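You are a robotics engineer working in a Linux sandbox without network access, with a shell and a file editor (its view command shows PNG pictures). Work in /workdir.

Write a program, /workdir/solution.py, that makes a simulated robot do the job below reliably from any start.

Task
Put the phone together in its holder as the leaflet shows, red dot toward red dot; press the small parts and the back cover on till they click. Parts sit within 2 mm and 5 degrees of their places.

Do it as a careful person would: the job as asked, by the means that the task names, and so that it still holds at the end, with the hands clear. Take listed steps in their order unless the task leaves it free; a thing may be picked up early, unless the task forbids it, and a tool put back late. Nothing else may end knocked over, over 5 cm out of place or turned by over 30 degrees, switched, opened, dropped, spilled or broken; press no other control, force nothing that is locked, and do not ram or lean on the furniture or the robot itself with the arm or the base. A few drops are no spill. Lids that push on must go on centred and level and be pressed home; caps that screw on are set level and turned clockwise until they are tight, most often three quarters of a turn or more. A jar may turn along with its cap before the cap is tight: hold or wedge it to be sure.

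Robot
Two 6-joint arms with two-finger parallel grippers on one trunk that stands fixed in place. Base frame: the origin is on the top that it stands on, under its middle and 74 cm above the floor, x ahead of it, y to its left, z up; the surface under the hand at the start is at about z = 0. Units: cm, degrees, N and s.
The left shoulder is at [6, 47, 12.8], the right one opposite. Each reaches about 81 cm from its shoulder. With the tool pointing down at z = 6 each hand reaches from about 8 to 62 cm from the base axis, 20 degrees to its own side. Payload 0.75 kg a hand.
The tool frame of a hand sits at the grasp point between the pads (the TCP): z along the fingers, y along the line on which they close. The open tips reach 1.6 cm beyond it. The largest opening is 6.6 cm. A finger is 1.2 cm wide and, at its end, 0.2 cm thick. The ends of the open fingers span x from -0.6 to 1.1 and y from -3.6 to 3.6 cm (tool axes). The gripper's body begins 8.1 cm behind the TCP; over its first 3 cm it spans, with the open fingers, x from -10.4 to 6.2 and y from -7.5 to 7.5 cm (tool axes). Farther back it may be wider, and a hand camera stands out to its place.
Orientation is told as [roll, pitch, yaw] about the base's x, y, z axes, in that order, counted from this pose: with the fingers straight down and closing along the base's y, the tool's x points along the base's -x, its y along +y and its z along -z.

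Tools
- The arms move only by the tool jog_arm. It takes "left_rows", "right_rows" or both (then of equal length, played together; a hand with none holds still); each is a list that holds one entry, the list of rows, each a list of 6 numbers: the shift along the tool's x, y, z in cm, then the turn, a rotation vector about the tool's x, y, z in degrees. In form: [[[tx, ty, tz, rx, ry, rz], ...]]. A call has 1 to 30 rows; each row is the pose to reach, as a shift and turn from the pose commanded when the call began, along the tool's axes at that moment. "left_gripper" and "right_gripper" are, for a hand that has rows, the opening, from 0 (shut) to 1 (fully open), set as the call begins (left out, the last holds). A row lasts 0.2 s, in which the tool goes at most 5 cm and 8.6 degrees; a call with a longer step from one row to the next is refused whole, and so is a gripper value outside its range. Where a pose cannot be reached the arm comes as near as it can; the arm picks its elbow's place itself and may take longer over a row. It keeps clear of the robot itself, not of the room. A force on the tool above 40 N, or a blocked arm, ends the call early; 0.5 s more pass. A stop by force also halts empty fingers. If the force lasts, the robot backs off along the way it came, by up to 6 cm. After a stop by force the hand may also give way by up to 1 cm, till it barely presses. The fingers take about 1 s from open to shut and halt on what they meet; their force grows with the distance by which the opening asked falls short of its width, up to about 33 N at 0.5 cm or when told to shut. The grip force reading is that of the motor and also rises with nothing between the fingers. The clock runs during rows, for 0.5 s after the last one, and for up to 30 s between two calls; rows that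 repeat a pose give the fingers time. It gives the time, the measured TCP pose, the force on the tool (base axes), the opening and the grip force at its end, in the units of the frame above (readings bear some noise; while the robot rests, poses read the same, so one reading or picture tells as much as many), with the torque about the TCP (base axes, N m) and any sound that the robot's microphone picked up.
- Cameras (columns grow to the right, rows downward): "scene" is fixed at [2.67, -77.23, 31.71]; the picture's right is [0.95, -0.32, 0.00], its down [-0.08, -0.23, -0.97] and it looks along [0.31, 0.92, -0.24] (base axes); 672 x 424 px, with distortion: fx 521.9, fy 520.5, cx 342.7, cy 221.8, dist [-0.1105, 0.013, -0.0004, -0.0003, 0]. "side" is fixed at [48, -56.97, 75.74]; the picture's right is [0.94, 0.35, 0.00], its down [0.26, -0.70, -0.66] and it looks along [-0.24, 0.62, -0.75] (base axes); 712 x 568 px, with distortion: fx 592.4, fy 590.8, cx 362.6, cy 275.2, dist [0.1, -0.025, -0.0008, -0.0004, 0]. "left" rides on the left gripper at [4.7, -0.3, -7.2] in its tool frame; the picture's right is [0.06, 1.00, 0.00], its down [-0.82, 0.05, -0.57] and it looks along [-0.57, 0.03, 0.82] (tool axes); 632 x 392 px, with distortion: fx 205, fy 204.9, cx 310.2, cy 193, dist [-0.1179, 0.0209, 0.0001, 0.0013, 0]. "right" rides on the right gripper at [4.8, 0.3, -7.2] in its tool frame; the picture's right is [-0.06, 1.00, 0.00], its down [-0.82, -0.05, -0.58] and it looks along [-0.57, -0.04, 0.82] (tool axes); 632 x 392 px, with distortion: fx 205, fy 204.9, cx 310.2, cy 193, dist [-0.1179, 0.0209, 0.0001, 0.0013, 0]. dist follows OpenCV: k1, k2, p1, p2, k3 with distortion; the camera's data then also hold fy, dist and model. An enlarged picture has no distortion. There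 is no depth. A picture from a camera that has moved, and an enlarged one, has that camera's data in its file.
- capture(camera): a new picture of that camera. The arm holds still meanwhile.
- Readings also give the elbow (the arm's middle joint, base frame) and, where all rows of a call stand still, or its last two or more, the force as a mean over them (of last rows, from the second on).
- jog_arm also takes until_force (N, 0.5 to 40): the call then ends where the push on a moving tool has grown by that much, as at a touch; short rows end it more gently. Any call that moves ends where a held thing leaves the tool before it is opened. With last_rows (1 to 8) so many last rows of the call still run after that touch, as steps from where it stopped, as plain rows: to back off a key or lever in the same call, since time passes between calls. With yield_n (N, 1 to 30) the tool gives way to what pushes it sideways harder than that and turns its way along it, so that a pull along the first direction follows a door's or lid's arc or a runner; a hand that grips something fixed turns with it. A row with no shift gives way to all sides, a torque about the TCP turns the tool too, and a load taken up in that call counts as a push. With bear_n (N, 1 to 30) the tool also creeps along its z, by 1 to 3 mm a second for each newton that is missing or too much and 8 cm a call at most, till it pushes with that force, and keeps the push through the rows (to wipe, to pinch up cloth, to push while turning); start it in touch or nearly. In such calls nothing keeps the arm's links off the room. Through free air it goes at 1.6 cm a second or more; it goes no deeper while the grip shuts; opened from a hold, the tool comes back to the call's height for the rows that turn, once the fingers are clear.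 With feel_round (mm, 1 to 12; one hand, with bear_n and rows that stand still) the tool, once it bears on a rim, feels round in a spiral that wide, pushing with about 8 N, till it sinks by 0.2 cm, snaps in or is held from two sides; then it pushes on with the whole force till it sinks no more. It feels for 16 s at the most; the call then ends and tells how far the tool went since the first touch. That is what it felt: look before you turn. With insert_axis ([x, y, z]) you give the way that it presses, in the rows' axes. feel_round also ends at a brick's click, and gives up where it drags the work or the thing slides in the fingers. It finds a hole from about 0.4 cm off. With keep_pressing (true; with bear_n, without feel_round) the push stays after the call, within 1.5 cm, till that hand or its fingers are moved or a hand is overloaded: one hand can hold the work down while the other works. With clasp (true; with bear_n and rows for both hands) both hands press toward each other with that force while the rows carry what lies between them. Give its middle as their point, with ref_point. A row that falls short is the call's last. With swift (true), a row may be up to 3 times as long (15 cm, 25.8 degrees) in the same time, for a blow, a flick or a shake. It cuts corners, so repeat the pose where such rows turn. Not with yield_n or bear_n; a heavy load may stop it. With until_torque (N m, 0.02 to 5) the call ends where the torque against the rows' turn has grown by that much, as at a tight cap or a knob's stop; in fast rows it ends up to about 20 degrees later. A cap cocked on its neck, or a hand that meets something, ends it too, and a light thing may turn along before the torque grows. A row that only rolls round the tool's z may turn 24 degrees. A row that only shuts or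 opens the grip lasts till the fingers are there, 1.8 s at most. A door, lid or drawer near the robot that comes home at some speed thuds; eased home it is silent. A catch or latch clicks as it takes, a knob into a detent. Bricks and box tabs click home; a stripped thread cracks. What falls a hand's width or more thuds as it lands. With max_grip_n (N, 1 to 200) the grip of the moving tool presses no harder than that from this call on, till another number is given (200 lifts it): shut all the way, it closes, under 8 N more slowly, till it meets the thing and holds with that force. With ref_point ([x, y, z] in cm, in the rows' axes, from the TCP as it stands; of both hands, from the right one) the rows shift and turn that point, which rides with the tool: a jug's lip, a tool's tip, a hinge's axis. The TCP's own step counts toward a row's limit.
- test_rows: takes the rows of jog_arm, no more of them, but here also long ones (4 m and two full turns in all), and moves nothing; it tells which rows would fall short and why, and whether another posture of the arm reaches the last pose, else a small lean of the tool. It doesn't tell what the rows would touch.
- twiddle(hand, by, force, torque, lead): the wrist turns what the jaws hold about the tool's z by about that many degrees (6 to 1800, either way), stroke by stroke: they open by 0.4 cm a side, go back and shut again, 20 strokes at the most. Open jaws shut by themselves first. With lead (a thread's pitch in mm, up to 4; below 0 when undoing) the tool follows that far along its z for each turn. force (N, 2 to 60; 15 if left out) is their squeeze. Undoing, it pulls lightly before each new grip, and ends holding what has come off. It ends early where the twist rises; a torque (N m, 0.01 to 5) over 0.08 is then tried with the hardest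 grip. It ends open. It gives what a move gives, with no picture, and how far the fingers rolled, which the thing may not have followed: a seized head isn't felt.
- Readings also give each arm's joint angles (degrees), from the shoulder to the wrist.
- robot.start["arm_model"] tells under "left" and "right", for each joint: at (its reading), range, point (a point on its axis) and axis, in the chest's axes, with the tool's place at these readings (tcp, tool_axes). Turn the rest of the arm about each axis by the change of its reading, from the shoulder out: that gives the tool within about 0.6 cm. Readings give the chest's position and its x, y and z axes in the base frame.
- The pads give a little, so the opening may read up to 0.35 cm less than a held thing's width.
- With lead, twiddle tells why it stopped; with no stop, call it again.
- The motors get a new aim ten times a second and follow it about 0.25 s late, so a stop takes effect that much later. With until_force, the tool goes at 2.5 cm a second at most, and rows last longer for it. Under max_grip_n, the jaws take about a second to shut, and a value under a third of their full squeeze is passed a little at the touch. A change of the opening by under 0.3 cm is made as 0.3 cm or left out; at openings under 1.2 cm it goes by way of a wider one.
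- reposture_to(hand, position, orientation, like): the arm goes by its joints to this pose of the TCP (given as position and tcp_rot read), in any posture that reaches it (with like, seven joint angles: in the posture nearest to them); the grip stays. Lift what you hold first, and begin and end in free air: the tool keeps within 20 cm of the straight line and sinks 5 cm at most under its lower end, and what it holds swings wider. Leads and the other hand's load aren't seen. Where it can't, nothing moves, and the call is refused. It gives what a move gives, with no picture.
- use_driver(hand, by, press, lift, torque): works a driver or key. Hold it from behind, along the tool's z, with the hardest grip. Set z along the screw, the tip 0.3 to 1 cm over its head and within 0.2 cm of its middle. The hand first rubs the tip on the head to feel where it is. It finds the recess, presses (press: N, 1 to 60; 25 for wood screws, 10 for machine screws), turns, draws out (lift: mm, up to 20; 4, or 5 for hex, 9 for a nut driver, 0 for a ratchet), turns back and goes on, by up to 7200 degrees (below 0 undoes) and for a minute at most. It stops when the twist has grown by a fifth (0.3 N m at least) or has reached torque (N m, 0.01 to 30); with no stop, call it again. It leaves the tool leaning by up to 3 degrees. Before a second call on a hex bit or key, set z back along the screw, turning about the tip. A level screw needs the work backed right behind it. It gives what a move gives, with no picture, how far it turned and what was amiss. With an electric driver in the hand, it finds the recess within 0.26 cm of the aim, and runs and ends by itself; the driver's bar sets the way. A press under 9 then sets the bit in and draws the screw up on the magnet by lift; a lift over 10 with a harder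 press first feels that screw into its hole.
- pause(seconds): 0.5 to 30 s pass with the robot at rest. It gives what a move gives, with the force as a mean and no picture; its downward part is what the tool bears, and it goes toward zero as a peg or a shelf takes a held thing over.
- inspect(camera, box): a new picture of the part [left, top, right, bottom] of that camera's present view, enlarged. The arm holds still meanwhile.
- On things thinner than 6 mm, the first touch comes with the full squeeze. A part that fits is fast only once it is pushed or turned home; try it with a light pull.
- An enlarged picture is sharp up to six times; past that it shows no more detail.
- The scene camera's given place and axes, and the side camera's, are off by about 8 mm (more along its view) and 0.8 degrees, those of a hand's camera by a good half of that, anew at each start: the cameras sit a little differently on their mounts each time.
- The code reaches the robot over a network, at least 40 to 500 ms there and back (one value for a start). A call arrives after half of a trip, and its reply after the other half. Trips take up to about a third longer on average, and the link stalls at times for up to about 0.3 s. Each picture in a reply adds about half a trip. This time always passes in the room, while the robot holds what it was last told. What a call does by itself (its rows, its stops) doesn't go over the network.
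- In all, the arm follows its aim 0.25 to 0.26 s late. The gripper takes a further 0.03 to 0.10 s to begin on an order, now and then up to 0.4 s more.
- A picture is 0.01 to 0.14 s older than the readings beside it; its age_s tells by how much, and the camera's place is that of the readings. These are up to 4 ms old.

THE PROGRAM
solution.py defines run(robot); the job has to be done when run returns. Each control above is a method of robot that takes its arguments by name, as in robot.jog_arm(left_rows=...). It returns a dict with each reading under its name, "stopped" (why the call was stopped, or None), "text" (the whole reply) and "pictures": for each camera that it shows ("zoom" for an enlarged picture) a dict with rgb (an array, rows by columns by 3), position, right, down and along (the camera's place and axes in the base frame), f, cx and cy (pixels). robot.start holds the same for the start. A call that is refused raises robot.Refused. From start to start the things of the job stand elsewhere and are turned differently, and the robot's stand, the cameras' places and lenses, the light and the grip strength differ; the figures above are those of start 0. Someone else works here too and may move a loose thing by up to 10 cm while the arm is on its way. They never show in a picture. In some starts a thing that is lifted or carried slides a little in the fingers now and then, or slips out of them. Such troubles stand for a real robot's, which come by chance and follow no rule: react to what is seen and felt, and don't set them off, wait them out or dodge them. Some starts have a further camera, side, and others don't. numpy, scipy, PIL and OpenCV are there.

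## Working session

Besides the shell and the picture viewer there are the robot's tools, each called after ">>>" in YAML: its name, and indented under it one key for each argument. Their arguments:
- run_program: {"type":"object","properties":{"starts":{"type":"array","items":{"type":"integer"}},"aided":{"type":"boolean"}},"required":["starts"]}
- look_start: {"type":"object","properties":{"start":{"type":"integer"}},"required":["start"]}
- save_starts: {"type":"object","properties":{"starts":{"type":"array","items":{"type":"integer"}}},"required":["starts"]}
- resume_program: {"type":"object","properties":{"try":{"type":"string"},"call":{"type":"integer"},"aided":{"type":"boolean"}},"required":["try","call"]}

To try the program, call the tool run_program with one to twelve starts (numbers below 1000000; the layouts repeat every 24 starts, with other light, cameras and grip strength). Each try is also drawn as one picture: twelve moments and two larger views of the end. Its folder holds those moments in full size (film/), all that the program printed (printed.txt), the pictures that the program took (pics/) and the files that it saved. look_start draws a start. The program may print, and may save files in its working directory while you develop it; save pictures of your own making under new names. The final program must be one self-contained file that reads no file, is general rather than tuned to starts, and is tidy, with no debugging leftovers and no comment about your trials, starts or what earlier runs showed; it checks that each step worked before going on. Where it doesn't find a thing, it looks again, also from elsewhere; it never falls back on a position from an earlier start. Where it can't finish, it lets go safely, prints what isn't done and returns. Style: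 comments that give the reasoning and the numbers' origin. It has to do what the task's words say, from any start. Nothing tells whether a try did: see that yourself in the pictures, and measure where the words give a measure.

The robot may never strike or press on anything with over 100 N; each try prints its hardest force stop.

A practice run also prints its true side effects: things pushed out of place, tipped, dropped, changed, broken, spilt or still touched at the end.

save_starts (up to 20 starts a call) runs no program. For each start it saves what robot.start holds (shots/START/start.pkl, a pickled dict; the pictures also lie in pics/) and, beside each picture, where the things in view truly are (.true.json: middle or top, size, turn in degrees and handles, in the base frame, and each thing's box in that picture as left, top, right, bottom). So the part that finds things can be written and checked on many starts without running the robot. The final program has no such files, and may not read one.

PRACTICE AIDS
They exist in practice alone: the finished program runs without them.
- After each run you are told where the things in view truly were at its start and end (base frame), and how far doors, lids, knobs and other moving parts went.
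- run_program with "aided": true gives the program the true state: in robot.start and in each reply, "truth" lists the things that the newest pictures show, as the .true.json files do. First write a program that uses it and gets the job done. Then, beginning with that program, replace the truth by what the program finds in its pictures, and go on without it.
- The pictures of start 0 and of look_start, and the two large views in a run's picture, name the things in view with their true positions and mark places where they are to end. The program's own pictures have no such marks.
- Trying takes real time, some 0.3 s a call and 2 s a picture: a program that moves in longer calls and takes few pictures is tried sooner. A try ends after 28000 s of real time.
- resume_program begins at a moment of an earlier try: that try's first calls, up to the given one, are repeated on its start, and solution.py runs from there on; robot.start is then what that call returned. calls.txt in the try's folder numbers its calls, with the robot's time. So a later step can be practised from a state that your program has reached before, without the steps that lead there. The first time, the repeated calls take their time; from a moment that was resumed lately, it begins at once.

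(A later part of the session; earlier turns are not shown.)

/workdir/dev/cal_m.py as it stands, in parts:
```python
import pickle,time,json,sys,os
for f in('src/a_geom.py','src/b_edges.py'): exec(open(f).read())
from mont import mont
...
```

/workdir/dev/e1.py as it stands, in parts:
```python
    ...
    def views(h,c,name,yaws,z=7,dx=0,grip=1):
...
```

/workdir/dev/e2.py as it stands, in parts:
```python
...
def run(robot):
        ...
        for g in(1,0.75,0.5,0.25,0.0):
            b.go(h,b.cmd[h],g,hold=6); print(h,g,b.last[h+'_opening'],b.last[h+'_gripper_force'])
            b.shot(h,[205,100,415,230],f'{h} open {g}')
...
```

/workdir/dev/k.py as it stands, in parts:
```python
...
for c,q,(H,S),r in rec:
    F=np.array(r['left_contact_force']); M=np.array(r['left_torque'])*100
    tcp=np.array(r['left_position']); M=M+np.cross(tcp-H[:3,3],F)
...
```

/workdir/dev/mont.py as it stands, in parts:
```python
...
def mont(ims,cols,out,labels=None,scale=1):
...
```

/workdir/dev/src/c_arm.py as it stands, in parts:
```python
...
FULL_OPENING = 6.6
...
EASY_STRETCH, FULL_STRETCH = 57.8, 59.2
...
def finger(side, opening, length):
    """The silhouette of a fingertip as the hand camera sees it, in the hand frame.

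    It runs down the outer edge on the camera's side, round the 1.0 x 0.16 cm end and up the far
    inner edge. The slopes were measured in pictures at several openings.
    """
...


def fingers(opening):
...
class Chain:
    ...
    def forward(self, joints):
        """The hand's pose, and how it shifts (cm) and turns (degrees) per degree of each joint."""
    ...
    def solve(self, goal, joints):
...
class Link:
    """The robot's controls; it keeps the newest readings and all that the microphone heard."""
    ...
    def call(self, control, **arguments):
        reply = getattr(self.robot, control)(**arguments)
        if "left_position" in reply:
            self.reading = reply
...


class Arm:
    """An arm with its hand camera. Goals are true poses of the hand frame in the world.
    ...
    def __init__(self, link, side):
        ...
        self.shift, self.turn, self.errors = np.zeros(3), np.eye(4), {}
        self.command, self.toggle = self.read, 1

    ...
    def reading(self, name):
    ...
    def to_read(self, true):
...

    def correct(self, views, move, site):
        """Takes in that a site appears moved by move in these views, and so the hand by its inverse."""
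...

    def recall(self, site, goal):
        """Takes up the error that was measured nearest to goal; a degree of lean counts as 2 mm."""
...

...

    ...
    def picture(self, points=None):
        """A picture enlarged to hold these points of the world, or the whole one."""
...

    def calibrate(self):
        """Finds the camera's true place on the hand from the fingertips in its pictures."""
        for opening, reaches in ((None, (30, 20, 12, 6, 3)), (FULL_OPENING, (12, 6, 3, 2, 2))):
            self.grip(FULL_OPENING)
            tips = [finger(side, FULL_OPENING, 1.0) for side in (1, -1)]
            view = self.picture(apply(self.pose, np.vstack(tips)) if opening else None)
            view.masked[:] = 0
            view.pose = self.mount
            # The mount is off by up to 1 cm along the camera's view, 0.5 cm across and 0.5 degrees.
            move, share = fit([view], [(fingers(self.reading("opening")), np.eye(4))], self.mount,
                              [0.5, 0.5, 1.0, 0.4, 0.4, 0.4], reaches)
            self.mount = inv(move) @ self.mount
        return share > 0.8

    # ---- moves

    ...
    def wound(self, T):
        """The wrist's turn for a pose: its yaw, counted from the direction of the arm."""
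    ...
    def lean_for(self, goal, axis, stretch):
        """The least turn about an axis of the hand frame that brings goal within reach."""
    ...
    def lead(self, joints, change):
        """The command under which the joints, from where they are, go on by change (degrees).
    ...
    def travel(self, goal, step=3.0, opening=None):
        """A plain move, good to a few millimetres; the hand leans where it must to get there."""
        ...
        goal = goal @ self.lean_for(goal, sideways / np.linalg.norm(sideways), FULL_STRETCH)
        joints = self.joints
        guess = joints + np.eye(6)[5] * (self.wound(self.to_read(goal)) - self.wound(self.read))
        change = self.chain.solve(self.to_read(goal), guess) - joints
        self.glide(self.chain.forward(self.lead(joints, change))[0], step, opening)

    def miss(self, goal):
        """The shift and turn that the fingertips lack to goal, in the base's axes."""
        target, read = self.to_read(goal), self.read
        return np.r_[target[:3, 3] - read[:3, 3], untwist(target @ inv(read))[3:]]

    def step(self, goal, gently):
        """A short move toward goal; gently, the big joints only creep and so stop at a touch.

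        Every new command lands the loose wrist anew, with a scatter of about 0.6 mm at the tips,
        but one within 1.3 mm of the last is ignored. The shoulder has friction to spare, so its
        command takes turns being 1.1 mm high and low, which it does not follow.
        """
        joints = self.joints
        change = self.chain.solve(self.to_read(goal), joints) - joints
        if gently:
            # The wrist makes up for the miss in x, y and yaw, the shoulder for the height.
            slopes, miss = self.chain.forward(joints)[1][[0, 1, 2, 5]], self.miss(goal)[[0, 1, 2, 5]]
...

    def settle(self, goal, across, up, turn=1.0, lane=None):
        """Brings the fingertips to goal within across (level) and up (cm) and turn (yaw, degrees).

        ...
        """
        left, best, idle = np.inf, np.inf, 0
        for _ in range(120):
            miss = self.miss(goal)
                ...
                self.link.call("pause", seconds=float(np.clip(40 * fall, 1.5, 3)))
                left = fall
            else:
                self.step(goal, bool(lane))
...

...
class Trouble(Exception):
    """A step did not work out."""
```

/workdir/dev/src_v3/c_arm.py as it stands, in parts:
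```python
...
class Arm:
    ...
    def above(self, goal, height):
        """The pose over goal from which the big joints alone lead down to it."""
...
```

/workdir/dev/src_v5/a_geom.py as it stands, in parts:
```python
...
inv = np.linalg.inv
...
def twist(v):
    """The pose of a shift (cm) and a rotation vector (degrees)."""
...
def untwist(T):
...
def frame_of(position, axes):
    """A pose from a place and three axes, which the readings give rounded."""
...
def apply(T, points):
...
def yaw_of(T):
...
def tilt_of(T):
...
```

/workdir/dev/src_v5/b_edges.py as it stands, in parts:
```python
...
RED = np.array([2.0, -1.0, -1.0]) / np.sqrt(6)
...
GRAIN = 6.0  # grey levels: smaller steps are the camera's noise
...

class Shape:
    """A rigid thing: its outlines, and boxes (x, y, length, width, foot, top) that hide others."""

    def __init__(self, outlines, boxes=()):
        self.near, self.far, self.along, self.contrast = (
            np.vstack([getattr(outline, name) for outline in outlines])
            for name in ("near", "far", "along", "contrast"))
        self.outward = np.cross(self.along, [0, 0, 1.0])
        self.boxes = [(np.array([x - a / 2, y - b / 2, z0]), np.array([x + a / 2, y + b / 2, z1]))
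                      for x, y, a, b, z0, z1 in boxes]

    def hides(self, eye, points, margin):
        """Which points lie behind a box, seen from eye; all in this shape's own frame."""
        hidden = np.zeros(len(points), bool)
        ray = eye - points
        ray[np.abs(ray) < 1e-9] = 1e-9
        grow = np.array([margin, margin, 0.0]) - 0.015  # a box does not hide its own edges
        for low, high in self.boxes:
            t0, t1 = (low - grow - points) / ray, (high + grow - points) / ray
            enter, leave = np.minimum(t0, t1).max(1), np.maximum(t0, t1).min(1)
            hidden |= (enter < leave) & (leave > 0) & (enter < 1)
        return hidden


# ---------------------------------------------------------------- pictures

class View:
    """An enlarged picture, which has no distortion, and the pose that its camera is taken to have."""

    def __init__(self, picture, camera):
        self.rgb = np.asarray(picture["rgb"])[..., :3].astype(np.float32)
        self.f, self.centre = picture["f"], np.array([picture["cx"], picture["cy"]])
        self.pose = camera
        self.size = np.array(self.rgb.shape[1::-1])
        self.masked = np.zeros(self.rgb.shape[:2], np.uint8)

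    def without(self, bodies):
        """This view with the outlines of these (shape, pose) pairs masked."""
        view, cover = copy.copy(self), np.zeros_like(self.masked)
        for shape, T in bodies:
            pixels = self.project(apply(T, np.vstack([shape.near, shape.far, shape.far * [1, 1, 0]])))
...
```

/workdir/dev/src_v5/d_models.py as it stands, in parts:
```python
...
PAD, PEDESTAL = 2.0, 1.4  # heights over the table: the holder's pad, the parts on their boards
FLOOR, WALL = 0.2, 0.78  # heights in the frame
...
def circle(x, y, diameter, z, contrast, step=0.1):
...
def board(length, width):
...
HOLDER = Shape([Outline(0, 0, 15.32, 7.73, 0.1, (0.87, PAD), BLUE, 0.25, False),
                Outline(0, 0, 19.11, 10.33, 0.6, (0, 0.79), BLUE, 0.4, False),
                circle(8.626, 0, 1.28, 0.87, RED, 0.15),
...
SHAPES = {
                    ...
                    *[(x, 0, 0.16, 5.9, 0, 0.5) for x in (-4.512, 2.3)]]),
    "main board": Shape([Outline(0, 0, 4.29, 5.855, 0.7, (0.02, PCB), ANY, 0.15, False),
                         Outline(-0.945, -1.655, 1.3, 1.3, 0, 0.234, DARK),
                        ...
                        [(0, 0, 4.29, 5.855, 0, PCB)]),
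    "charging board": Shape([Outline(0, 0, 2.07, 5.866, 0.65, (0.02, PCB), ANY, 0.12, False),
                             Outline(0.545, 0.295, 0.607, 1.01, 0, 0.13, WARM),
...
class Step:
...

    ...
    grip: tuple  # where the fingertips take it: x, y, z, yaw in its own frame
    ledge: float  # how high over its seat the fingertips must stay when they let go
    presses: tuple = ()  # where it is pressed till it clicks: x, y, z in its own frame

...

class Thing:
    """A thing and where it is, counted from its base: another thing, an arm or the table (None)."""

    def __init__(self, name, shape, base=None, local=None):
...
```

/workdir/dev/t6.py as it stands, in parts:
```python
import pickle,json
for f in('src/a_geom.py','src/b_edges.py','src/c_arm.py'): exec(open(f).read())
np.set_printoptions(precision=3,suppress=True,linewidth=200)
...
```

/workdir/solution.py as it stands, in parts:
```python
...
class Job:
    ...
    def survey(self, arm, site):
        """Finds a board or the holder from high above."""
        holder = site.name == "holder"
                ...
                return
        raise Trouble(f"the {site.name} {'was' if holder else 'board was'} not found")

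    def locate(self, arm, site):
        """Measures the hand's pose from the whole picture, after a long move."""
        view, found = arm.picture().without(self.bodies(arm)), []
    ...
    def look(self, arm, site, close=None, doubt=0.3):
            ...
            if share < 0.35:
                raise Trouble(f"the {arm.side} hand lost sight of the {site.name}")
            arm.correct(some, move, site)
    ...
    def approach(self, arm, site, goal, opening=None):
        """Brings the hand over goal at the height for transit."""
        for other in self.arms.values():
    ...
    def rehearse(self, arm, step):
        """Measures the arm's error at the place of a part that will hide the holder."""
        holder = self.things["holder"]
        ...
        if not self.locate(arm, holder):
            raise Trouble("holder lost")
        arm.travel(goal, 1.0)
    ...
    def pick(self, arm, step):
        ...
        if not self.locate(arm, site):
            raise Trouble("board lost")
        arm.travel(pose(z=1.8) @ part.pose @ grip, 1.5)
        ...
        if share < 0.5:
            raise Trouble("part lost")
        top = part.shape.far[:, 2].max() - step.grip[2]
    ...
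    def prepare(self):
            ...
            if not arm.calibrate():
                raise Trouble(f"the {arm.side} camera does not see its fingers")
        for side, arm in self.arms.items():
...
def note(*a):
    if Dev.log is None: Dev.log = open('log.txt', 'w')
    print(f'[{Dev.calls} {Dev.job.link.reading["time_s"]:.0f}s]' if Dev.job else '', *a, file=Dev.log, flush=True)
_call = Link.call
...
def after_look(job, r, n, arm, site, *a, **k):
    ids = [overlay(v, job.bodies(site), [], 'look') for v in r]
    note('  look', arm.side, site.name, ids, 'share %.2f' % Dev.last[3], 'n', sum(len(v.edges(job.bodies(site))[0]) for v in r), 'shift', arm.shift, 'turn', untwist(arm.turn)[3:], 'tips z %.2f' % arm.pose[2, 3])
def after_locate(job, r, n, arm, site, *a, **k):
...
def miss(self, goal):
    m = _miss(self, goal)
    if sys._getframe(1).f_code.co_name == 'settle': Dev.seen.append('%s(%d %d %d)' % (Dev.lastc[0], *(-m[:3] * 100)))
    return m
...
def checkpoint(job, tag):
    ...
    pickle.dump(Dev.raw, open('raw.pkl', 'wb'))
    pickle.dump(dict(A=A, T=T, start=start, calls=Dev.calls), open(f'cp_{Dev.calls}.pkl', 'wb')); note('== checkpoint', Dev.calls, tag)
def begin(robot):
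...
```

View /workdir/dev/m.png

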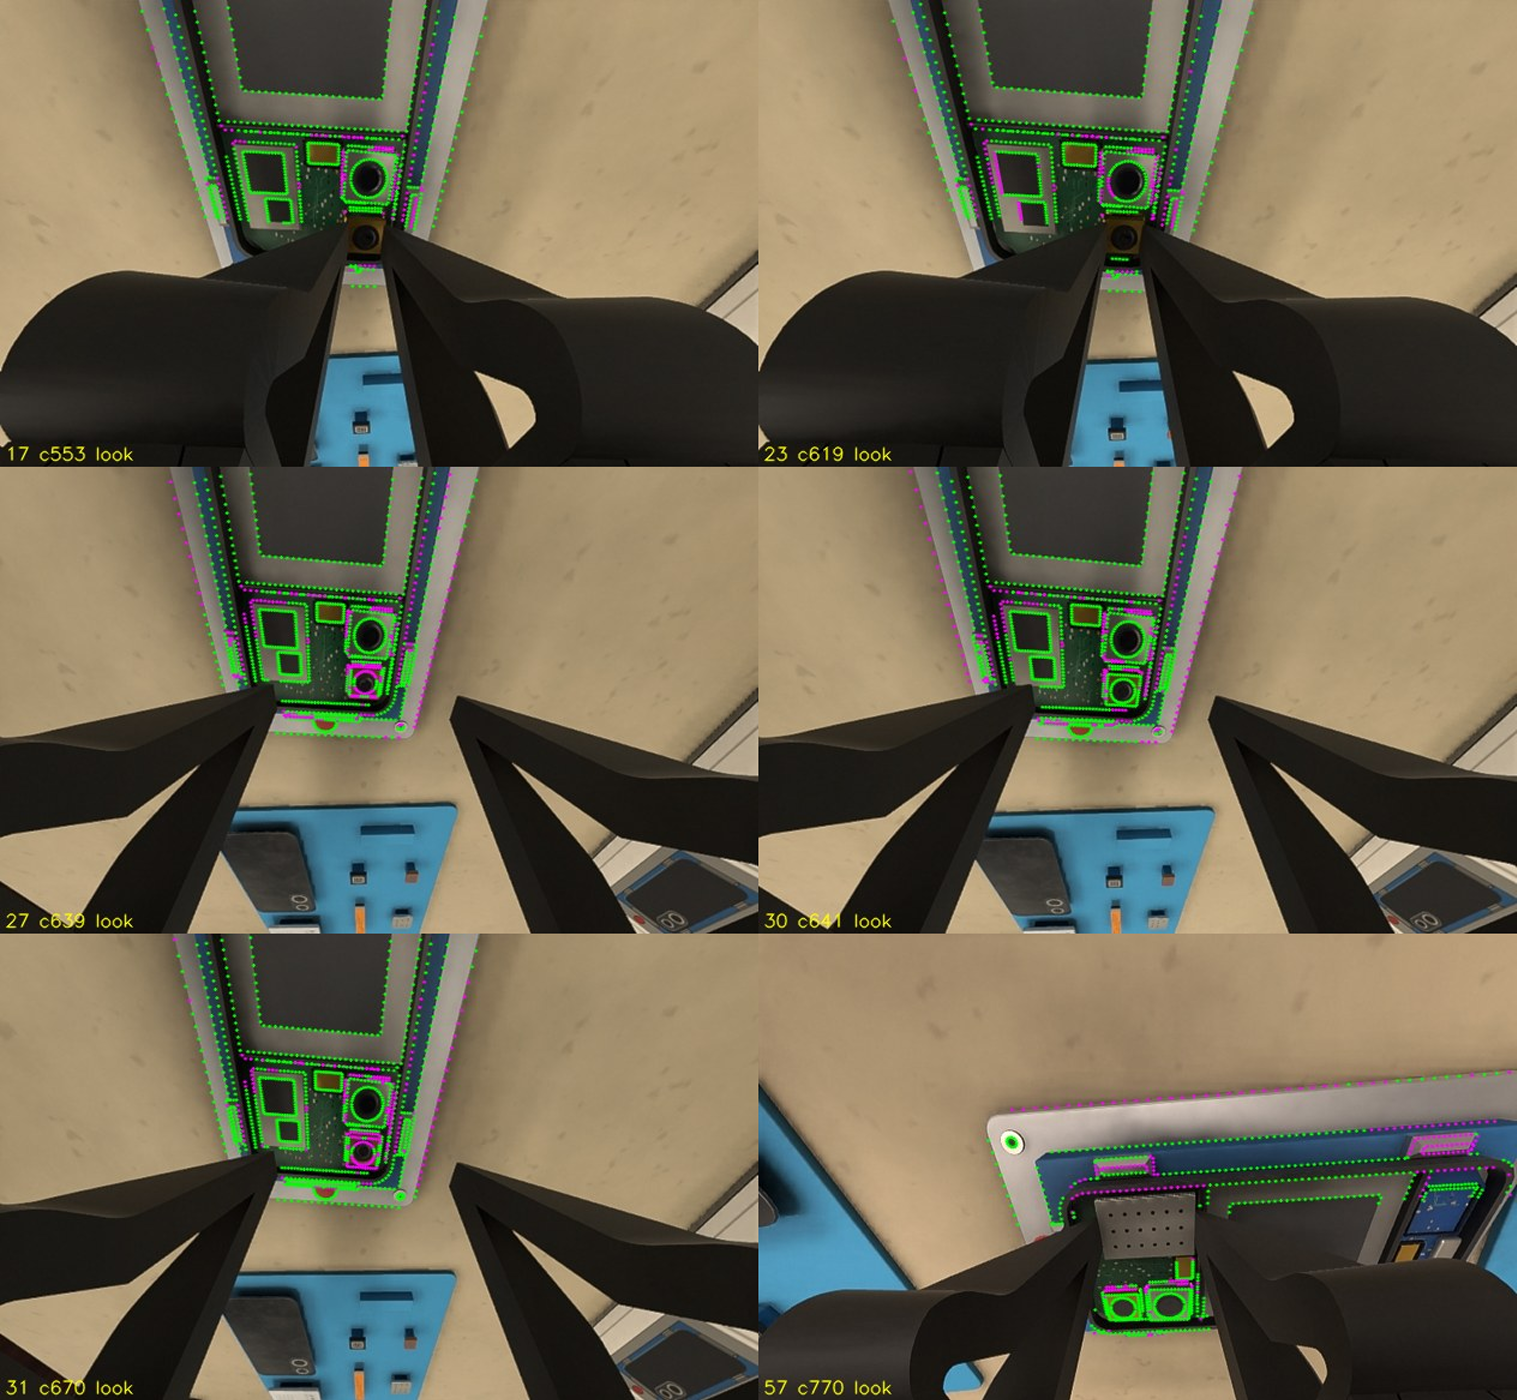

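```bash
cd /workdir/dev; python3 - <<'E'
s=open('src/b_edges.py').read()
a=s.index('class Shape:'); 
head=s[:a]
new='''class Shape:
    """A rigid thing: its outlines, and boxes (x, y, length, width, foot, top) that hide others."""

    def __init__(self, outlines, boxes=()):
        self.near, self.far, self.along, self.contrast = (
            np.vstack([getattr(outline, name) for outline in outlines])
            for name in ("near", "far", "along", "contrast"))
        self.outward = np.cross(self.along, [0, 0, 1.0])
        self.half, self.top = np.abs(self.far[:, :2]).max(0), self.far[:, 2].max()
        boxes = np.reshape(boxes, (-1, 6))
        self.low = np.c_[boxes[:, :2] - boxes[:, 2:4] / 2, boxes[:, 4]]
        self.high = np.c_[boxes[:, :2] + boxes[:, 2:4] / 2, boxes[:, 5]]

    def hides(self, eye, points, margin):
        """Which points lie behind a box, seen from eye; all in this shape's own frame."""
        ray = eye - points + 1e-9
        grow = np.outer(margin, [1, 1, 0]) - 0.015  # a box does not hide its own edges
        hidden = np.zeros(len(points), bool)
        for low, high in zip(self.low, self.high):
            t0, t1 = ((low - grow - points) / ray).T, ((high + grow - points) / ray).T
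            enter, leave = np.maximum.reduce(np.minimum(t0, t1)), np.minimum.reduce(np.maximum(t0, t1))
            hidden |= (enter < leave) & (leave > 0) & (enter < 1)
        return hidden


class Thing:
    """A thing and where it is, counted from its base: another thing, an arm or the table (None).

    home is where it is expected, play how far it may be from there (3 in cm, 3 in degrees), local
    the newest measurement, and share how much of its outline that measurement found.
    """

    def __init__(self, name, shape, base=None, home=None, play=None):
        self.name, self.shape, self.share = name, shape, 0.0
        self.put(base, home, play)

    def put(self, base, home, play=None):
        self.base, self.home, self.local, self.play = base, home, home, play

    @property
    def pose(self):
        return self.local if self.base is None else self.base.pose @ self.local

    @property
    def stack(self):
        """The thing and all that carries it, down to a board, the holder or an arm."""
        if isinstance(self.base, Thing):
            return [self, *self.base.stack]
        return [self] if self.base is None else [self, self.base]

    @property
    def site(self):
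        return self.stack[-1]

    def corners(self, margin):
        return rectangle(self.pose, *self.shape.half + margin)


def rectangle(T, half_length, half_width):
    return apply(T, [[i * half_length, j * half_width, 0] for i in (1, -1) for j in (1, -1)])


# ---------------------------------------------------------------- pictures

class View:
    """An enlarged picture, which has no distortion, and the pose that its camera is taken to have."""

    def __init__(self, picture, camera):
        self.rgb = np.asarray(picture["rgb"])[..., :3].astype(np.float32)
        self.f, self.centre = picture["f"], np.array([picture["cx"], picture["cy"]])
        self.pose = camera
        self.size = np.array(self.rgb.shape[1::-1])
        self.masked = np.zeros(self.rgb.shape[:2], np.uint8)

    def without(self, things):
        """This view with the outlines of these things masked."""
        view, cover = copy.copy(self), np.zeros_like(self.masked)
        for thing in things:
            shape = thing.shape
            pixels = self.project(apply(thing.pose, np.vstack([shape.near, shape.far, shape.far * [1, 1, 0]])))
            cv2.fillConvexPoly(cover, cv2.convexHull(np.clip(pixels, -9999, 9999).astype(np.int32)), 1)
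        view.masked = self.masked | cv2.dilate(cover, np.ones((7, 7), np.uint8))
        return view

    def local(self, points):
        return (points - self.pose[:3, 3]) @ self.pose[:3, :3]

    def project(self, points):
        local = self.local(points)
        return self.centre + self.f * local[..., :2] / np.maximum(local[..., 2:], 0.1)

    def colours(self, pixels):
        pixels = pixels.astype(np.float32)
        return cv2.remap(self.rgb, pixels[..., 0], pixels[..., 1], cv2.INTER_LINEAR,
                         borderMode=cv2.BORDER_REPLICATE)

    def free(self, pixels):
        """Which pixels lie in the picture and not on the fingers."""
        inside = ((pixels > 3) & (pixels < self.size - 4)).all(-1)
        u, v = np.moveaxis(np.where(inside[..., None], pixels, 0).round().astype(int), -1, 0)
        return inside & (self.masked[v, u] == 0)

    def edges(self, things, others=()):
        """The visible edge points of things: place, direction, contrast and the thing's index."""
        found, eye = [], self.pose[:3, 3]
        for index, thing in enumerate(things):
            shape, T = thing.shape, thing.pose
            facing = ((apply(inv(T), eye) - shape.far) * shape.outward).sum(1) > 0
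            points = apply(T, np.where(facing[:, None], shape.near, shape.far))
            found.append((points, shape.along @ T[:3, :3].T, shape.contrast, np.full(len(points), index)))
        points, along, contrast, owner = (np.concatenate(column) for column in zip(*found))
        keep = self.free(self.project(points))
        for index, thing in enumerate([*things, *others]):
            back, margin = inv(thing.pose), 0.03 * (owner[keep] != index)
            keep[keep] = ~thing.shape.hides(apply(back, eye), apply(back, points[keep]), margin)
        return points[keep], along[keep], contrast[keep], owner[keep]

    def across(self, points, along):
        """The pixels of edge points and their outward normals in the picture."""
        pixels = self.project(points)
        step = self.project(points + 0.01 * along) - pixels
        step /= np.linalg.norm(step, axis=1, keepdims=True) + 1e-12
        return pixels, np.c_[-step[:, 1], step[:, 0]]

    def steps(self, pixels, normals, contrast, reach):
        """Where within reach (pixels) along each normal the colour steps most, and how strongly."""
        if not len(pixels):
            return np.zeros(0), np.zeros(0)
        offsets = np.arange(-reach.max() - 2.5, reach.max() + 2.6, 0.5)
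        line = pixels[:, None] + offsets[:, None] * normals[:, None]
        side = np.c_[normals[:, 1], -normals[:, 0]][:, None]
        profile = sum(self.colours(line + s * side) for s in (-1.2, 0, 1.2)) / 3
        fall = (profile[:, :-4] + profile[:, 1:-3] - profile[:, 3:-1] - profile[:, 4:]) / 2
        strength = np.where(contrast.any(1)[:, None], np.einsum("nkc,nc->nk", fall, contrast),
                            np.linalg.norm(fall, axis=2))
        offsets, middle, reach = offsets[3:-3], strength[:, 1:-1], reach[:, None]
        peak = (middle >= strength[:, :-2]) & (middle > strength[:, 2:]) & (np.abs(offsets) < reach + 1)
        worth = np.where(peak & self.free(line[:, 3:-3]), np.sqrt(np.maximum(middle, 0)), 0)
        best = (worth * np.exp(-0.5 * (offsets / reach) ** 2)).argmax(1)
        row = np.arange(len(best))
        left, mid, right = (strength[row, best + i] for i in range(3))
        fine = 0.25 * (left - right) / np.minimum(left - 2 * mid + right, -1e-6)
        return offsets[best] + np.clip(fine, -0.5, 0.5), worth[row, best] ** 2

    def match(self, things, others, reach):
        """For each visible edge point: its place and owner, how far the picture's edge lies off it
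        (cm, within reach), that edge's strength, how a shift of the point counts, and a pixel's size."""
        points, along, contrast, owner = self.edges(things, others)
        pixels, normals = self.across(points, along)
        local = self.local(points)
        pixel = np.maximum(local[:, 2], 2) / self.f
        offset, strength = self.steps(pixels, normals, contrast, np.clip(reach / pixel, 2, 40))
        pull = np.c_[normals, -(normals * local[:, :2]).sum(1) / local[:, 2]] @ self.pose[:3, :3].T
        return points, owner, offset * pixel, strength, pull, pixel


def fit(views, things, loose, reaches, others=()):
    """Moves the loose things so that the outlines of things fall on the edges in the views.

    loose gives for each thing that may move its play and the frame, in its own, that this play
    counts in. others only hide. reaches holds the search widths in cm, coarse to fine. Returns
    the share of the visible edge points that were found in the end.
    """
    prior = np.diag(1 / np.square(np.concatenate([play for play, _ in loose.values()])))
    carries = np.array([[base in thing.stack for thing in things] for base in loose])
    for reach in reaches:
        matches = [view.match(things, others, reach) for view in views]
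        points, owner, offset, strength, pull, pixel = (np.concatenate(column) for column in zip(*matches))
        slopes, so_far = [], []
        for carried, (thing, (_, pivot)) in zip(carries, loose.items()):
            T = thing.pose @ pivot
            turn = np.radians(np.cross(points - T[:3, 3], pull))
            slopes.append(np.c_[pull @ T[:3, :3], turn @ T[:3, :3]] * carried[owner, None])
            so_far.append(untwist(inv(thing.home @ pivot) @ thing.local @ pivot))
        J, so_far = np.hstack(slopes), np.concatenate(so_far)
        # An edge is good to a third of a pixel and the outlines to 0.1 mm. Some 16 neighbouring
        # points share such an error, so together they count for one.
        scatter = np.hypot(pixel / 3, 0.01)
        trust = np.clip((strength - GRAIN) / (3 * GRAIN), 0, 1) / (16 * scatter ** 2 + (reach / 4) ** 2)
        change = np.zeros(len(prior))
        for width in reach * np.geomspace(1.5, 0.35, 5):
            weight = trust * np.maximum(0, 1 - ((offset - J @ change) / np.maximum(width, 3 * scatter)) ** 2) ** 2
            change = np.linalg.solve(J.T @ (weight[:, None] * J) + prior, J.T @ (weight * offset) - prior @ so_far)
        for move, (thing, (_, pivot)) in zip(change.reshape(-1, 6), loose.items()):
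            thing.local = thing.local @ pivot @ twist(move) @ inv(pivot)
    found = (np.abs(offset - J @ change) < 2.5 * scatter) & (strength > GRAIN)
    for index, thing in enumerate(things):
        thing.share = found[owner == index].sum() / max(12, (owner == index).sum())
    return found.sum() / max(12, len(found))
'''
open('src/b_edges.py','w').write(head+new)

s=open('src/d_models.py').read()
s=s[:s.index('\n\nclass Thing:')]
open('src/d_models.py','w').write(s)

s=open('src/c_arm.py').read()
old=s[s.index('    def correct(self'):s.index('    def recall(')]
s=s.replace(old,'''    def correct(self, views, site):
        """Takes in that a site appears away from its home in these views: it is the hand that is off."""
        back, site.local = site.home @ inv(site.local), site.home
        read, true = self.read, back @ self.pose
        self.shift = true[:3, 3] - read[:3, 3]
        self.turn = frame_of([0, 0, 0], read[:3, :3] @ true[:3, :3].T)
        self.errors.setdefault(site.name, []).append((true, self.shift, self.turn))
        for view in views:
            view.pose = back @ view.pose

''')
old=s[s.index('        for opening, reaches in ((None'):s.index('    # ---- moves')]
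s=s.replace(old,'''        self.grip(FULL_OPENING)
        tips = np.vstack([finger(side, FULL_OPENING, 1.0) for side in (1, -1)])
        seen = Thing("fingers", fingers(self.reading("opening")), None, np.eye(4))
        for close, reaches in ((False, (1.5, 1, 0.6, 0.3, 0.15)), (True, (0.2, 0.1, 0.05, 0.03, 0.03))):
            view = self.picture(apply(self.pose @ seen.local, tips) if close else None)
            view.masked[:], view.pose = 0, self.mount
            # The mount is off by up to 1 cm along the camera's view, 0.5 cm across and 0.5 degrees.
            share = fit([view], [seen], {seen: ([1, 1, 2, 0.5, 0.5, 0.5], self.mount)}, reaches)
        self.mount = inv(seen.local) @ self.mount
        return share > 0.8

''')
old=s[s.index('        joints = self.joints\n        change = self.chain.solve(self.to_read(goal), joints) - joints\n        if gently:'):s.index('    def settle(')]
s=s.replace(old,'''        joints = self.joints
        change = self.chain.solve(self.to_read(goal), joints) - joints
        slopes = self.chain.forward(joints)[1][[0, 1, 5, 2]]
        if gently:
            # The wrist makes up for the miss in x, y and yaw, and the shoulder for the height.
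            miss = self.miss(goal)[[0, 1, 5, 2]]
            shoulder = np.linalg.solve(slopes[:, [1, 3, 4, 5]], miss)[0]
            change[:3] = np.clip([change[0], shoulder, change[2] / 10], -0.03, [0.03, 0.07, 0.03])
            change[1] = max(change[1], 0.6 * shoulder)
            change[3:] = np.linalg.solve(slopes[:3, 3:], miss[:3])
            if self.landed:
                self.bias[self.toggle] += 0.35 * change[3:]
        else:
            self.bias = np.zeros((2, 3))
        self.toggle, self.landed = 1 - self.toggle, gently
        aim = self.lead(joints, change)
        aim[1] += 0.22 * (self.toggle - 0.5) / slopes[3, 1]
        aim[3:] += self.bias[self.toggle]
        return self.aim(self.chain.forward(aim)[0])

''')
s=s.replace("self.command, self.toggle = self.read, 1","self.command, self.toggle, self.landed, self.bias = self.read, 0, False, np.zeros((2, 3))")
s=s.replace("        left, best, idle = np.inf, np.inf, 0\n","        left, best, idle, self.landed = np.inf, np.inf, 0, False\n")
s=s.replace("                left = fall\n","                left, self.landed = fall, False\n")
open('src/c_arm.py','w').write(s)
E
cat > src/f_job.py <<'E'


# ---------------------------------------------------------------- the job

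TRANSIT = 6.0  # height of the fingertips on the way: well over the holder with all on it
OWN = np.eye(4)
# How far a thing may be from where it is expected (cm and degrees, in its own frame).
LYING = [0.04, 0.04, 0.001, 0.01, 0.01, 0.7]
HELD = [0.1, 0.04, 0.03, 0.5, 1.5, 1.0]
LET_GO = [0.1, 0.1, 0.06, 2, 2, 3]
HOME = [0.04, 0.04, 0.02, 0.3, 0.3, 1.5]


class Job:
    def __init__(self, robot):
        self.link = Link(robot)
        self.arms = {side: Arm(self.link, side) for side in BOARDS}
        self.holder = Thing("holder", HOLDER)
        self.things = {"holder": self.holder}
        for side, size in BOARDS.items():
            self.things[side] = Thing(side, board(*size))
        for step in STEPS:
            self.things[step.name] = Thing(step.name, SHAPES[step.name], self.things[step.board],
                                           pose(*step.slot, PEDESTAL), LYING)

    def on(self, site):
        return [thing for thing in self.things.values() if thing.site is site]

    # ---- looking

    def survey(self, arm, site):
        """Finds a board or the holder from high above."""
        holder = site is self.holder
        size, height, side = ((15.3, 7.7), PAD, 0) if holder else (BOARDS[site.name], 0.4, arm.sign)
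        for x, y in ((24, 3), (16, 0), (32, 6)) if holder else ((24, 24), (15, 24), (32, 30), (22, 38)):
            arm.travel(pose(x, y * arm.sign, 26 if holder else 30))
            view, old = arm.picture(), site.home
            rough = likeliest_place(view, *size, height, side)[1]
            found = []
            for flip in range(0, 360, 90 if abs(size[0] - size[1]) < 2 else 180):
                site.put(None, rough @ pose(yaw=flip))
                loose = {site: ([1.5, 1.5, 1.5, 4, 4, 4], inv(site.pose) @ view.pose)}
                fit([view], [site], loose, (2, 1.4, 0.8, 0.5))
                share = fit([view], self.on(site), loose, (0.7, 0.5, 0.3))
                # The holder's ends differ by the red dot alone.
                dot = view.colours(view.project(apply(site.local, [[[8.7, 0, 0.87]]])))[0, 0] @ RED
                found.append((dot if holder else share, share, site.local))
            _, share, seen = max(found, key=lambda candidate: candidate[0])
            site.put(None, old)
            if share > 0.5:
                if old is None or not holder:
                    # What tilts the site in the picture is the hand's own error.
                    hand = pose(*arm.pose[:3, 3])
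                    upright = twist([0, 0, 0, *np.degrees(np.cross(seen[:3, 2], [0, 0, 1]))])
                    level = hand @ upright @ inv(hand) @ seen
                    site.home = pose(*level[:2, 3], 0, yaw_of(level))
                site.local = seen
                arm.correct([view], site)
                return
        raise Trouble(f"the {site.name} {'was' if holder else 'board was'} not found")

    def locate(self, arm, site):
        """Measures the hand's pose from the whole picture, after a long move."""
        view, found = arm.picture().without(self.on(arm)), []
        loose = {site: ([1, 1, 0.5, 1.5, 1.5, 1.5], inv(site.home) @ arm.pose)}
        for x, y in ((0, 0), (1, 0), (-1, 0), (0, 1), (0, -1)):
            site.local = pose(x, y) @ site.home
            found.append((fit([view], self.on(site), loose, (1, 0.7, 0.5, 0.35, 0.2, 0.1)), site.local))
            if found[-1][0] > 0.75:
                break
        share, seen = max(found, key=lambda candidate: candidate[0])
        site.local = seen if share > 0.45 else site.home
        arm.correct([view], site)
        return share > 0.45

    def look(self, arm, site, at, doubt=0.3):
        """Measures the hand's pose finely from a thing and what is round it; these may have moved too."""
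        view = arm.picture(at.corners(max(1.2, 3.5 - at.shape.half.max())))
        for part in self.on(arm):
            self.measure([view], part, HELD, (0.12, 0.07, 0.04, 0.03))
        view, things = view.without(self.on(arm)), self.on(site)
        loose = {site: (doubt * np.array([1, 1, 0.7, 1.5, 1.5, 2]), inv(site.home) @ arm.pose)}
        fit([view], things, loose, doubt * np.array([1.5, 1, 0.6]))
        loose.update({thing: (thing.play, OWN) for thing in things if thing.play})
        if fit([view], things, loose, (0.1, 0.06, 0.04, 0.03)) < 0.3:
            site.local = site.home
            raise Trouble(f"the {arm.side} hand lost sight of the {site.name}")
        arm.correct([view], site)
        return view

    def measure(self, views, thing, play, reaches=(0.3, 0.2, 0.1, 0.06, 0.03, 0.03)):
        """Measures a thing's pose in views whose own poses are known; returns how well it fits."""
        others = [other for other in self.on(thing.site) if other is not thing]
        return fit(views, [thing], {thing: (play, OWN)}, reaches, others)

    # ---- moving

    def rise(self, arm):
        if arm.pose[2, 3] < TRANSIT - 1:
            arm.travel(pose(z=TRANSIT - arm.pose[2, 3]) @ arm.pose, 1.5)

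    def park(self, arm):
        self.rise(arm)
        arm.travel(pose(28, 42 * arm.sign, 22), 4)

    def approach(self, arm, site, goal, opening=None):
        """Brings the hand over goal at the height for transit."""
        for other in self.arms.values():
            if other is not arm and other.pose[1, 3] * other.sign < 38:
                self.park(other)
        self.rise(arm)
        over = pose(z=TRANSIT - goal[2, 3]) @ goal
        arm.recall(site, over)
        arm.travel(over, opening=opening)
        arm.aim(arm.command)

    def hand_on(self, arm, step, spot, yaw, beside):
        """The hand's pose in a part's frame, leaning as far as the reach to its seat calls for.

        The lowest corner of leaning fingers is what touches, so that comes to the spot, or beside
        it by this much toward the low side.
        """
        seat = self.things[step.seat].pose @ pose(*step.place)
        arm.recall(self.holder, seat)
        upright = min((pose(*spot, yaw + flip) for flip in (0, 180)), key=lambda T: abs(arm.wound(seat @ T)))
        lean = arm.lean_for(pose(z=1) @ seat @ upright, [0, 1, 0], EASY_STRETCH)
        low = -np.sign(lean[2, 0]) * min(1, tilt_of(lean) / 5)
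        hand = upright @ pose(low * beside) @ lean @ pose(-0.5 * low)
        return pose(z=spot[2] - apply(hand, [[0.5, 0, 0], [-0.5, 0, 0]])[:, 2].min()) @ hand

    def grip_for(self, arm, step):
        return self.hand_on(arm, step, step.grip[:3], step.grip[3], 0.15)

    def rehearse(self, arm, step):
        """Measures the arm's error at the place of a part that will hide the holder."""
        goal = pose(z=0.8) @ self.things[step.seat].pose @ pose(*step.place) @ self.grip_for(arm, step)
        self.approach(arm, self.holder, goal, FULL_OPENING)
        if not self.locate(arm, self.holder):
            raise Trouble("holder lost")
        arm.travel(goal, 1.0)
        self.look(arm, self.holder, self.holder)

    def pick(self, arm, step):
        part = self.things[step.name]
        site, grip = part.site, self.grip_for(arm, step)
        opening = min(FULL_OPENING, step.width + 1.0)
        self.approach(arm, site, part.pose @ grip, opening)
        if not self.locate(arm, site):
            raise Trouble("board lost")
        arm.travel(pose(z=1.8) @ part.pose @ grip, 1.5)
        if self.measure([self.look(arm, site, part)], part, [0.3, 0.3, 0.001, 0.01, 0.01, 3]) < 0.5:
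            raise Trouble("part lost")
        part.home = part.local
        top = part.shape.top - step.grip[2]
        arm.settle(pose(z=top + 0.5) @ part.pose @ grip, 0.1, 0.15)
        self.look(arm, site, part, 0.12)
        if opening - step.width < 0.5:
            arm.settle(pose(z=top + 0.15) @ part.pose @ grip, 0.04, 0.06, lane=0.1)
            self.look(arm, site, part, 0.08)
            arm.settle(part.pose @ grip, 0.1, 0.04, lane=0.06)
        else:
            arm.settle(pose(z=0.1) @ part.pose @ grip, 0.1, 0.08, lane=0.15)
        self.look(arm, site, part, 0.08)
        arm.settle(part.pose @ grip, 0.06, 0.035, lane=0.1)
        arm.grip(0, max_grip_n=15)
        part.play = [0.15, 0.15, 0.01, 0.5, 0.5, 2]
        self.look(arm, site, part, 0.08)
        part.put(arm, inv(arm.pose) @ part.pose)
        arm.travel(pose(z=2.5) @ arm.pose, 0.7)
        return self.measure([arm.picture(part.corners(0.5))], part, HELD)

    def place(self, arm, step):
        part, seat, holder = self.things[step.name], self.things[step.seat], self.holder

        def hand_for(height):
            return seat.pose @ pose(*step.place) @ pose(z=height) @ inv(part.local)

        half = part.shape.half.max()
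        self.approach(arm, holder, hand_for(0))
        tips = rectangle(inv(part.local), 0.5, step.width / 2)
        release = max(step.drop, step.ledge - tips[:, 2].min())
        if half > 5:
            arm.recall(holder, hand_for(release))
        else:
            if not self.locate(arm, holder):
                raise Trouble("holder lost")
            arm.travel(hand_for(release + 1.5), 1.5)
            self.look(arm, holder, part)
        turn = min(0.7, np.degrees(0.02 / half))
        arm.travel(hand_for(release + 0.9), 1.0)
        arm.settle(hand_for(release + 0.5), 0.1, 0.15)
        self.look(arm, holder, part, 0.12)
        arm.settle(hand_for(release + 0.12), 0.06, 0.06, lane=0.1)
        self.look(arm, holder, part, 0.06)
        for _ in range(2):
            arm.settle(hand_for(release), 0.025, 0.04, turn, lane=0.03)
            self.look(arm, holder, part, 0.05)
        arm.settle(hand_for(release), 0.03, 0.06, turn, lane=0.03)
        arm.grip(min(FULL_OPENING, step.width + 0.45))
        part.put(seat, pose(z=0.08 * bool(step.presses)) @ pose(*step.place), LET_GO)
        self.look(arm, holder, part, 0.08)
        start = arm.pose
        if step.width > 6:
            arm.settle(pose(z=part.shape.top - step.grip[2] + 0.15) @ start, 0.1, 0.08, lane=0.07)
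        arm.travel(pose(z=2.0) @ start, 0.7)
        arm.grip(FULL_OPENING)
        share = self.measure([self.look(arm, holder, part)], part, LET_GO)
        if not step.presses:
            part.put(seat, pose(*step.place), LYING)
        return share

    def press(self, arm, step, spot):
        part, holder = self.things[step.name], self.holder
        hand = self.hand_on(arm, step, spot, step.grip[3], 0)
        if np.linalg.norm((arm.pose - part.pose @ hand)[:2, 3]) > 2:
            self.approach(arm, holder, part.pose @ hand, FULL_OPENING)
            self.locate(arm, holder)
        arm.travel(pose(z=1.2) @ part.pose @ hand, 1.0)
        self.look(arm, holder, part)
        goal = part.pose @ hand
        arm.grip(0, max_grip_n=15)
        arm.settle(pose(z=0.5) @ goal, 0.1, 0.15)
        arm.settle(pose(z=0.1) @ goal, 0.07, 0.08, lane=0.1)
        clicked = arm.push(np.arange(4, 34, 3))
        arm.travel(pose(z=2.0) @ goal, 0.7)
        arm.grip(FULL_OPENING)
        if clicked and spot == step.presses[-1]:
            part.home = pose(*step.place)
        self.measure([self.look(arm, holder, part)], part, LET_GO)
        if clicked and spot == step.presses[-1]:
            part.play = HOME
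        return clicked

    def prepare(self):
        for arm in self.arms.values():
            arm.aim(pose(28, 42 * arm.sign, 22))
            if not arm.calibrate():
                raise Trouble(f"the {arm.side} camera does not see its fingers")
        for side, arm in self.arms.items():
            self.survey(arm, self.things[side])
            self.survey(arm, self.holder)
            self.park(arm)
E
python3 - <<'E'
s=open('/workdir/dev/src/d_models.py').read()
a=s.index('    ledge: float')
s=s[:a]+'''    ledge: float  # how high over its place the fingertips must stay when they let go
    drop: float  # how high over its place it is let go at the least
    presses: tuple = ()  # where it is pressed till it clicks: x, y, z in its own frame


# The leaflet's order.
SOCKET = 0.155
STEPS = [
    Step("frame", "left", (0.045, -5.2), "holder", (0, 0, PAD), 6.41, (0, 0, 0.48, 0), 0.55, 0.03),
    Step("main board", "left", (-6.585, 4.8), "frame", (4.593, 0, 0.26), 5.855, (-0.3, 0, -0.08, 0), 0.57, 0),
    Step("charging board", "right", (-10.82, 4.6), "frame", (-5.7, 0, 0.26), 5.866, (0.3, 0, -0.08, 0), 0.57, 0),
    Step("large camera", "left", (1.03, 4.79), "main board", (-0.987, 1.85, SOCKET), 1.61, (0, 0, 0.1, 90),
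         0, 0.16, ((0, 0, 0.41),)),
    Step("small camera", "left", (6.63, 4.79), "main board", (0.914, 1.85, SOCKET), 1.31, (0, 0, 0.1, 0),
         0, 0.16, ((0, 0, 0.41),)),
    Step("shield", "right", (5.2, 7.0), "main board", (-0.349, -1.597, 0.28), 3.2, (0, 0, -0.06, 90),
         0, 0.16, ((0, 0, 0.09),)),
    Step("vibration motor", "right", (-5.4, 7.0), "charging board", (0.07, 1.603, SOCKET), 1.01, (0, 0, 0.08, 0),
         0, 0.16, ((0, 0, 0.3),)),
    Step("loudspeaker", "right", (-5.4, 2.2), "charging board", (0.07, -1.435, SOCKET), 1.51, (0, 0, 0.1, 0),
         0, 0.16, ((0, 0, 0.33),)),
    Step("battery", "right", (8.607, -5.615), "frame", (-1.106, 0, 0.26), 5.874, (0, 0, 0.17, 0), 0.57, 0),
    Step("connector strip", "right", (5.2, 2.2), "frame", (-1.093, 0.295, 0.66), 1.01, (0, 0, -0.1, 0),
         0.03, 0.16, ((4.06, 0, 0.04), (-4.06, 0, 0.04))),
    Step("back cover", "right", (-5.2, -5.62), "frame", (0, 0, WALL + 0.06), 6.39, (0, 0, -0.09, 0),
         0.02, 0.16, ((0, 0, 0.075),)),
]
'''
open('/workdir/dev/src/d_models.py','w').write(s)
E
cat > hooks.py <<'E'


# ======== development hooks
import pickle, base64, os, sys, traceback, zlib, time
np.set_printoptions(precision=2, suppress=True, linewidth=200)
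class Dev:
    lastc = '-'; calls = 0; pics = 0; log = None; job = None; seen = []; views = []
def note(*a):
    if Dev.log is None: Dev.log = open('log.txt', 'w')
    print(f'[{Dev.calls} {Dev.job.link.reading["time_s"]:.0f}s]' if Dev.job else '', *a, file=Dev.log, flush=True)
_call = Link.call
def call(self, control, **k):
    try: r = _call(self, control, **k)
    except self.robot.Refused as e: Dev.calls += 1; note('   REFUSED', control, e); raise
    Dev.calls += 1; Dev.lastc = control
    extra = [l for l in r['text'].split('\n') if not l.startswith(('left', 'right', 'chest', 'time_s'))]
    if control != 'inspect' and (extra or r.get('stopped')): note('   REPLY', control, r.get('stopped'), extra)
    return r
Link.call = call
def state(job): return {n: (None if t.base is None else t.base.name if isinstance(t.base, Thing) else '@' + t.base.side, t.home, t.local, t.play) for n, t in job.things.items()}
def record(view, things, others, tag, arm=None):
    """Saves the picture and all poses; overlays are drawn offline."""
    os.makedirs('ov', exist_ok=True)
    pickle.dump(dict(jpg=cv2.imencode('.jpg', view.rgb.astype('u1'), [1, 96, cv2.IMWRITE_JPEG_SAMPLING_FACTOR, cv2.IMWRITE_JPEG_SAMPLING_FACTOR_444])[1], mask=cv2.imencode('.png', view.masked)[1], f=view.f, centre=view.centre, pose=view.pose,
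                     T=state(Dev.job), arms={s: a.pose for s, a in Dev.job.arms.items()}, things=[t.name for t in things], others=[t.name for t in others], tag=tag, calls=Dev.calls), open(f'ov/{Dev.pics:04d}.pkl', 'wb'))
    Dev.pics += 1; return Dev.pics - 1
_fit = fit
def fit(views, things, loose, reaches, others=()):
    share = _fit(views, things, loose, reaches, others); Dev.last = (views, things, others, share); return share
def wrapm(cls, name, after):
    f = getattr(cls, name)
    def g(self, *a, **k):
        c = Dev.calls; r = f(self, *a, **k); after(self, r, Dev.calls - c, *a, **k); return r
    setattr(cls, name, g)
def off(t): return untwist(inv(t.home) @ t.local)
def after_look(job, r, n, arm, site, at, *a, **k):
    near = [t for t in job.on(site) if t.play and (t is at or t.name in ('frame', 'main board', 'charging board') and site is job.holder)]
    note('  look', arm.side, site.name, record(r, job.on(site), [], 'look'), 'share %.2f' % Dev.last[3], 'shift', arm.shift, 'turn', untwist(arm.turn)[3:], 'z %.2f' % arm.pose[2, 3], *['| %s %.2f %s' % (t.name[:4], t.share, (off(t) * [100, 100, 100, 10, 10, 10]).round().astype(int)[[0, 1, 5]]) for t in near])
def after_locate(job, r, n, arm, site, *a, **k):
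    note('  locate', arm.side, site.name, r, record(Dev.last[0][0], job.on(site), [], 'locate') if site.local is not None else '', 'share %.2f' % Dev.last[3], 'shift', arm.shift, 'turn', untwist(arm.turn)[3:])
def after_measure(job, r, n, views, thing, *a, **k):
    v, b, o, s = Dev.last
    note('  measure', thing.name, 'in', getattr(thing.base, 'name', 'hand'), record(v[-1], b, o, 'measure'), 'share %.2f' % s, 'off', off(thing), 'local', untwist(inv(thing.local))[:3] if isinstance(thing.base, Arm) else thing.local[:3, 3])
def after_settle(arm, r, n, goal, *a, **k):
    note('  settle', r, n, 'calls', np.array(a), k, 'z %.2f' % goal[2, 3], 'miss', arm.pose[:3, 3] - goal[:3, 3], untwist(inv(goal) @ arm.pose)[3:].round(1), 'F', arm.reading('contact_force')); note('        trace', ' '.join(Dev.seen)); Dev.seen.clear()
def after_grip(arm, r, n, *a, **k): note('  grip', a, k, arm.reading('opening'), arm.reading('gripper_force'))
def after_calibrate(arm, r, n): note('  calibrate', arm.side, r, 'share %.2f' % Dev.last[3], untwist(Dev.last[1][0].local))
wrapm(Job, 'look', after_look); wrapm(Job, 'locate', after_locate); wrapm(Job, 'survey', after_locate); wrapm(Job, 'measure', after_measure); wrapm(Arm, 'calibrate', after_calibrate)
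_play = Arm.play
def play(self, commands, *a, **k):
    r = _play(self, commands, *a, **k)
    if sys._getframe(1).f_code.co_name == 'push': Dev.seen.append('(%d %d %d|%.0f)' % (*(self.pose[:3, 3] - Dev.push0) * 100, self.reading('contact_force')[2]))
    return r
Arm.play = play
_push = Arm.push
def push(self, *a, **k):
    Dev.push0 = self.pose[:3, 3]; r = _push(self, *a, **k); note('     push', r, 'from', Dev.push0, *Dev.seen); Dev.seen.clear(); return r
Arm.push = push
_miss = Arm.miss
def miss(self, goal):
    m = _miss(self, goal)
    if sys._getframe(1).f_code.co_name == 'settle': Dev.seen.append('%s(%d %d %d)' % (Dev.lastc[0], *(-m[:3] * 100)))
    return m
Arm.miss = miss
wrapm(Arm, 'settle', after_settle); wrapm(Arm, 'grip', after_grip)
def checkpoint(job, tag):
    A = {s: {k: getattr(a, k) for k in ('mount', 'shift', 'turn', 'errors', 'command')} for s, a in job.arms.items()}
    st = Dev.start
    start = {k: v for k, v in st.items() if k not in ('pictures', 'truth')}; start['pictures'] = {s: {k: (v if k != 'rgb' else np.zeros(v.shape[:2] + (0,))) for k, v in st['pictures'][s].items()} for s in job.arms}
    pickle.dump(dict(A=A, T=state(job), start=start, calls=Dev.calls, done=getattr(job, 'done', None)), open(f'cp_{Dev.calls}.pkl', 'wb')); note('== checkpoint', Dev.calls, tag, 'cpu %.0f' % time.process_time())
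def begin(robot):
    if RESUME is None:
        Dev.start = robot.start; Dev.job = Job(robot); return Dev.job
    c = pickle.loads(zlib.decompress(base64.b64decode(RESUME)))
    class R:
        start = start0 = c['start']; Refused = robot.Refused
        def __getattr__(s, k): return getattr(robot, k)
    Dev.start = c['start']; job = Dev.job = Job(R()); Dev.calls = c['calls']
    job.link.reading = robot.start if 'left_position' in robot.start else None
    if job.link.reading is None: job.link.call('pause', seconds=0.5)
    for s, a in job.arms.items(): a.__dict__.update(c['A'][s])
    if c.get('done') is not None: job.done = c['done']
    for n, (b, h, l, p) in c['T'].items(): job.things[n].put(None if b is None else job.arms[b[1:]] if b[0] == '@' else job.things[b], h, p); job.things[n].local = l
    return job
E
cat >> lib.py <<'E'
class Fixed:
    def __init__(s,T): s.pose=T
def shapes(): return dict(SHAPES,holder=HOLDER,**{s:board(*z) for s,z in BOARDS.items()})
def load(run,i,SH=None):
    d=pickle.load(open(f'{R(run)}/ov/{i:04d}.pkl','rb')); SH=SH or shapes()
    v=View(dict(rgb=cv2.imdecode(d['jpg'],1),f=d['f'],cx=d['centre'][0],cy=d['centre'][1]),d['pose']); v.masked=cv2.imdecode(d['mask'],0)
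    T={n:Thing(n,SH[n]) for n in d['T']}
    for n,(b,h,l,p) in d['T'].items(): T[n].put(None if b is None else Fixed(d['arms'][b[1:]]) if b[0]=='@' else T[b],h,p); T[n].local=l
    return v,T,d
def overlay(v,things,others=(),tag='',r=12):
    im=np.clip(v.rgb,0,255).astype('u1').copy()
    p,o,off,st,pull,pixel=v.match(things,others,.03)
    for q,f in zip(v.project(p),(abs(off)<2.5*np.hypot(pixel/3,.01))&(st>GRAIN)): cv2.circle(im,(int(q[0]*16),int(q[1]*16)),r,(0,255,0) if f else (255,0,255),-1,cv2.LINE_AA,4)
    cv2.putText(im,tag,(4,im.shape[0]-6),0,.5,(255,255,0),1,cv2.LINE_AA); return im
E
cat > ov.py <<'E'
import sys
from lib import *
from mont import mont
ims=[]
for i in eval('list(['+sys.argv[2]+'])'):
    v,T,d=load(sys.argv[1],abs(i)); ims.append(overlay(v,[T[n] for n in d['things']],[T[n] for n in d['others']],f"{i} c{d['calls']} {d['tag']}") if i>=0 else v.rgb.astype('u1'))
mont(ims,int(sys.argv[3]) if len(sys.argv)>3 else 2,'/workdir/dev/m.png',None,float(sys.argv[4]) if len(sys.argv)>4 else 1)
E
sed -i 's/^LAST=.*/LAST=11/' r1.py; python3 mk3.py r1.py; python3 -c "
from lib import *
print(cv2.__version__, cv2.IMWRITE_JPEG_SAMPLING_FACTOR)"
```

```text
4.12.0 7
```

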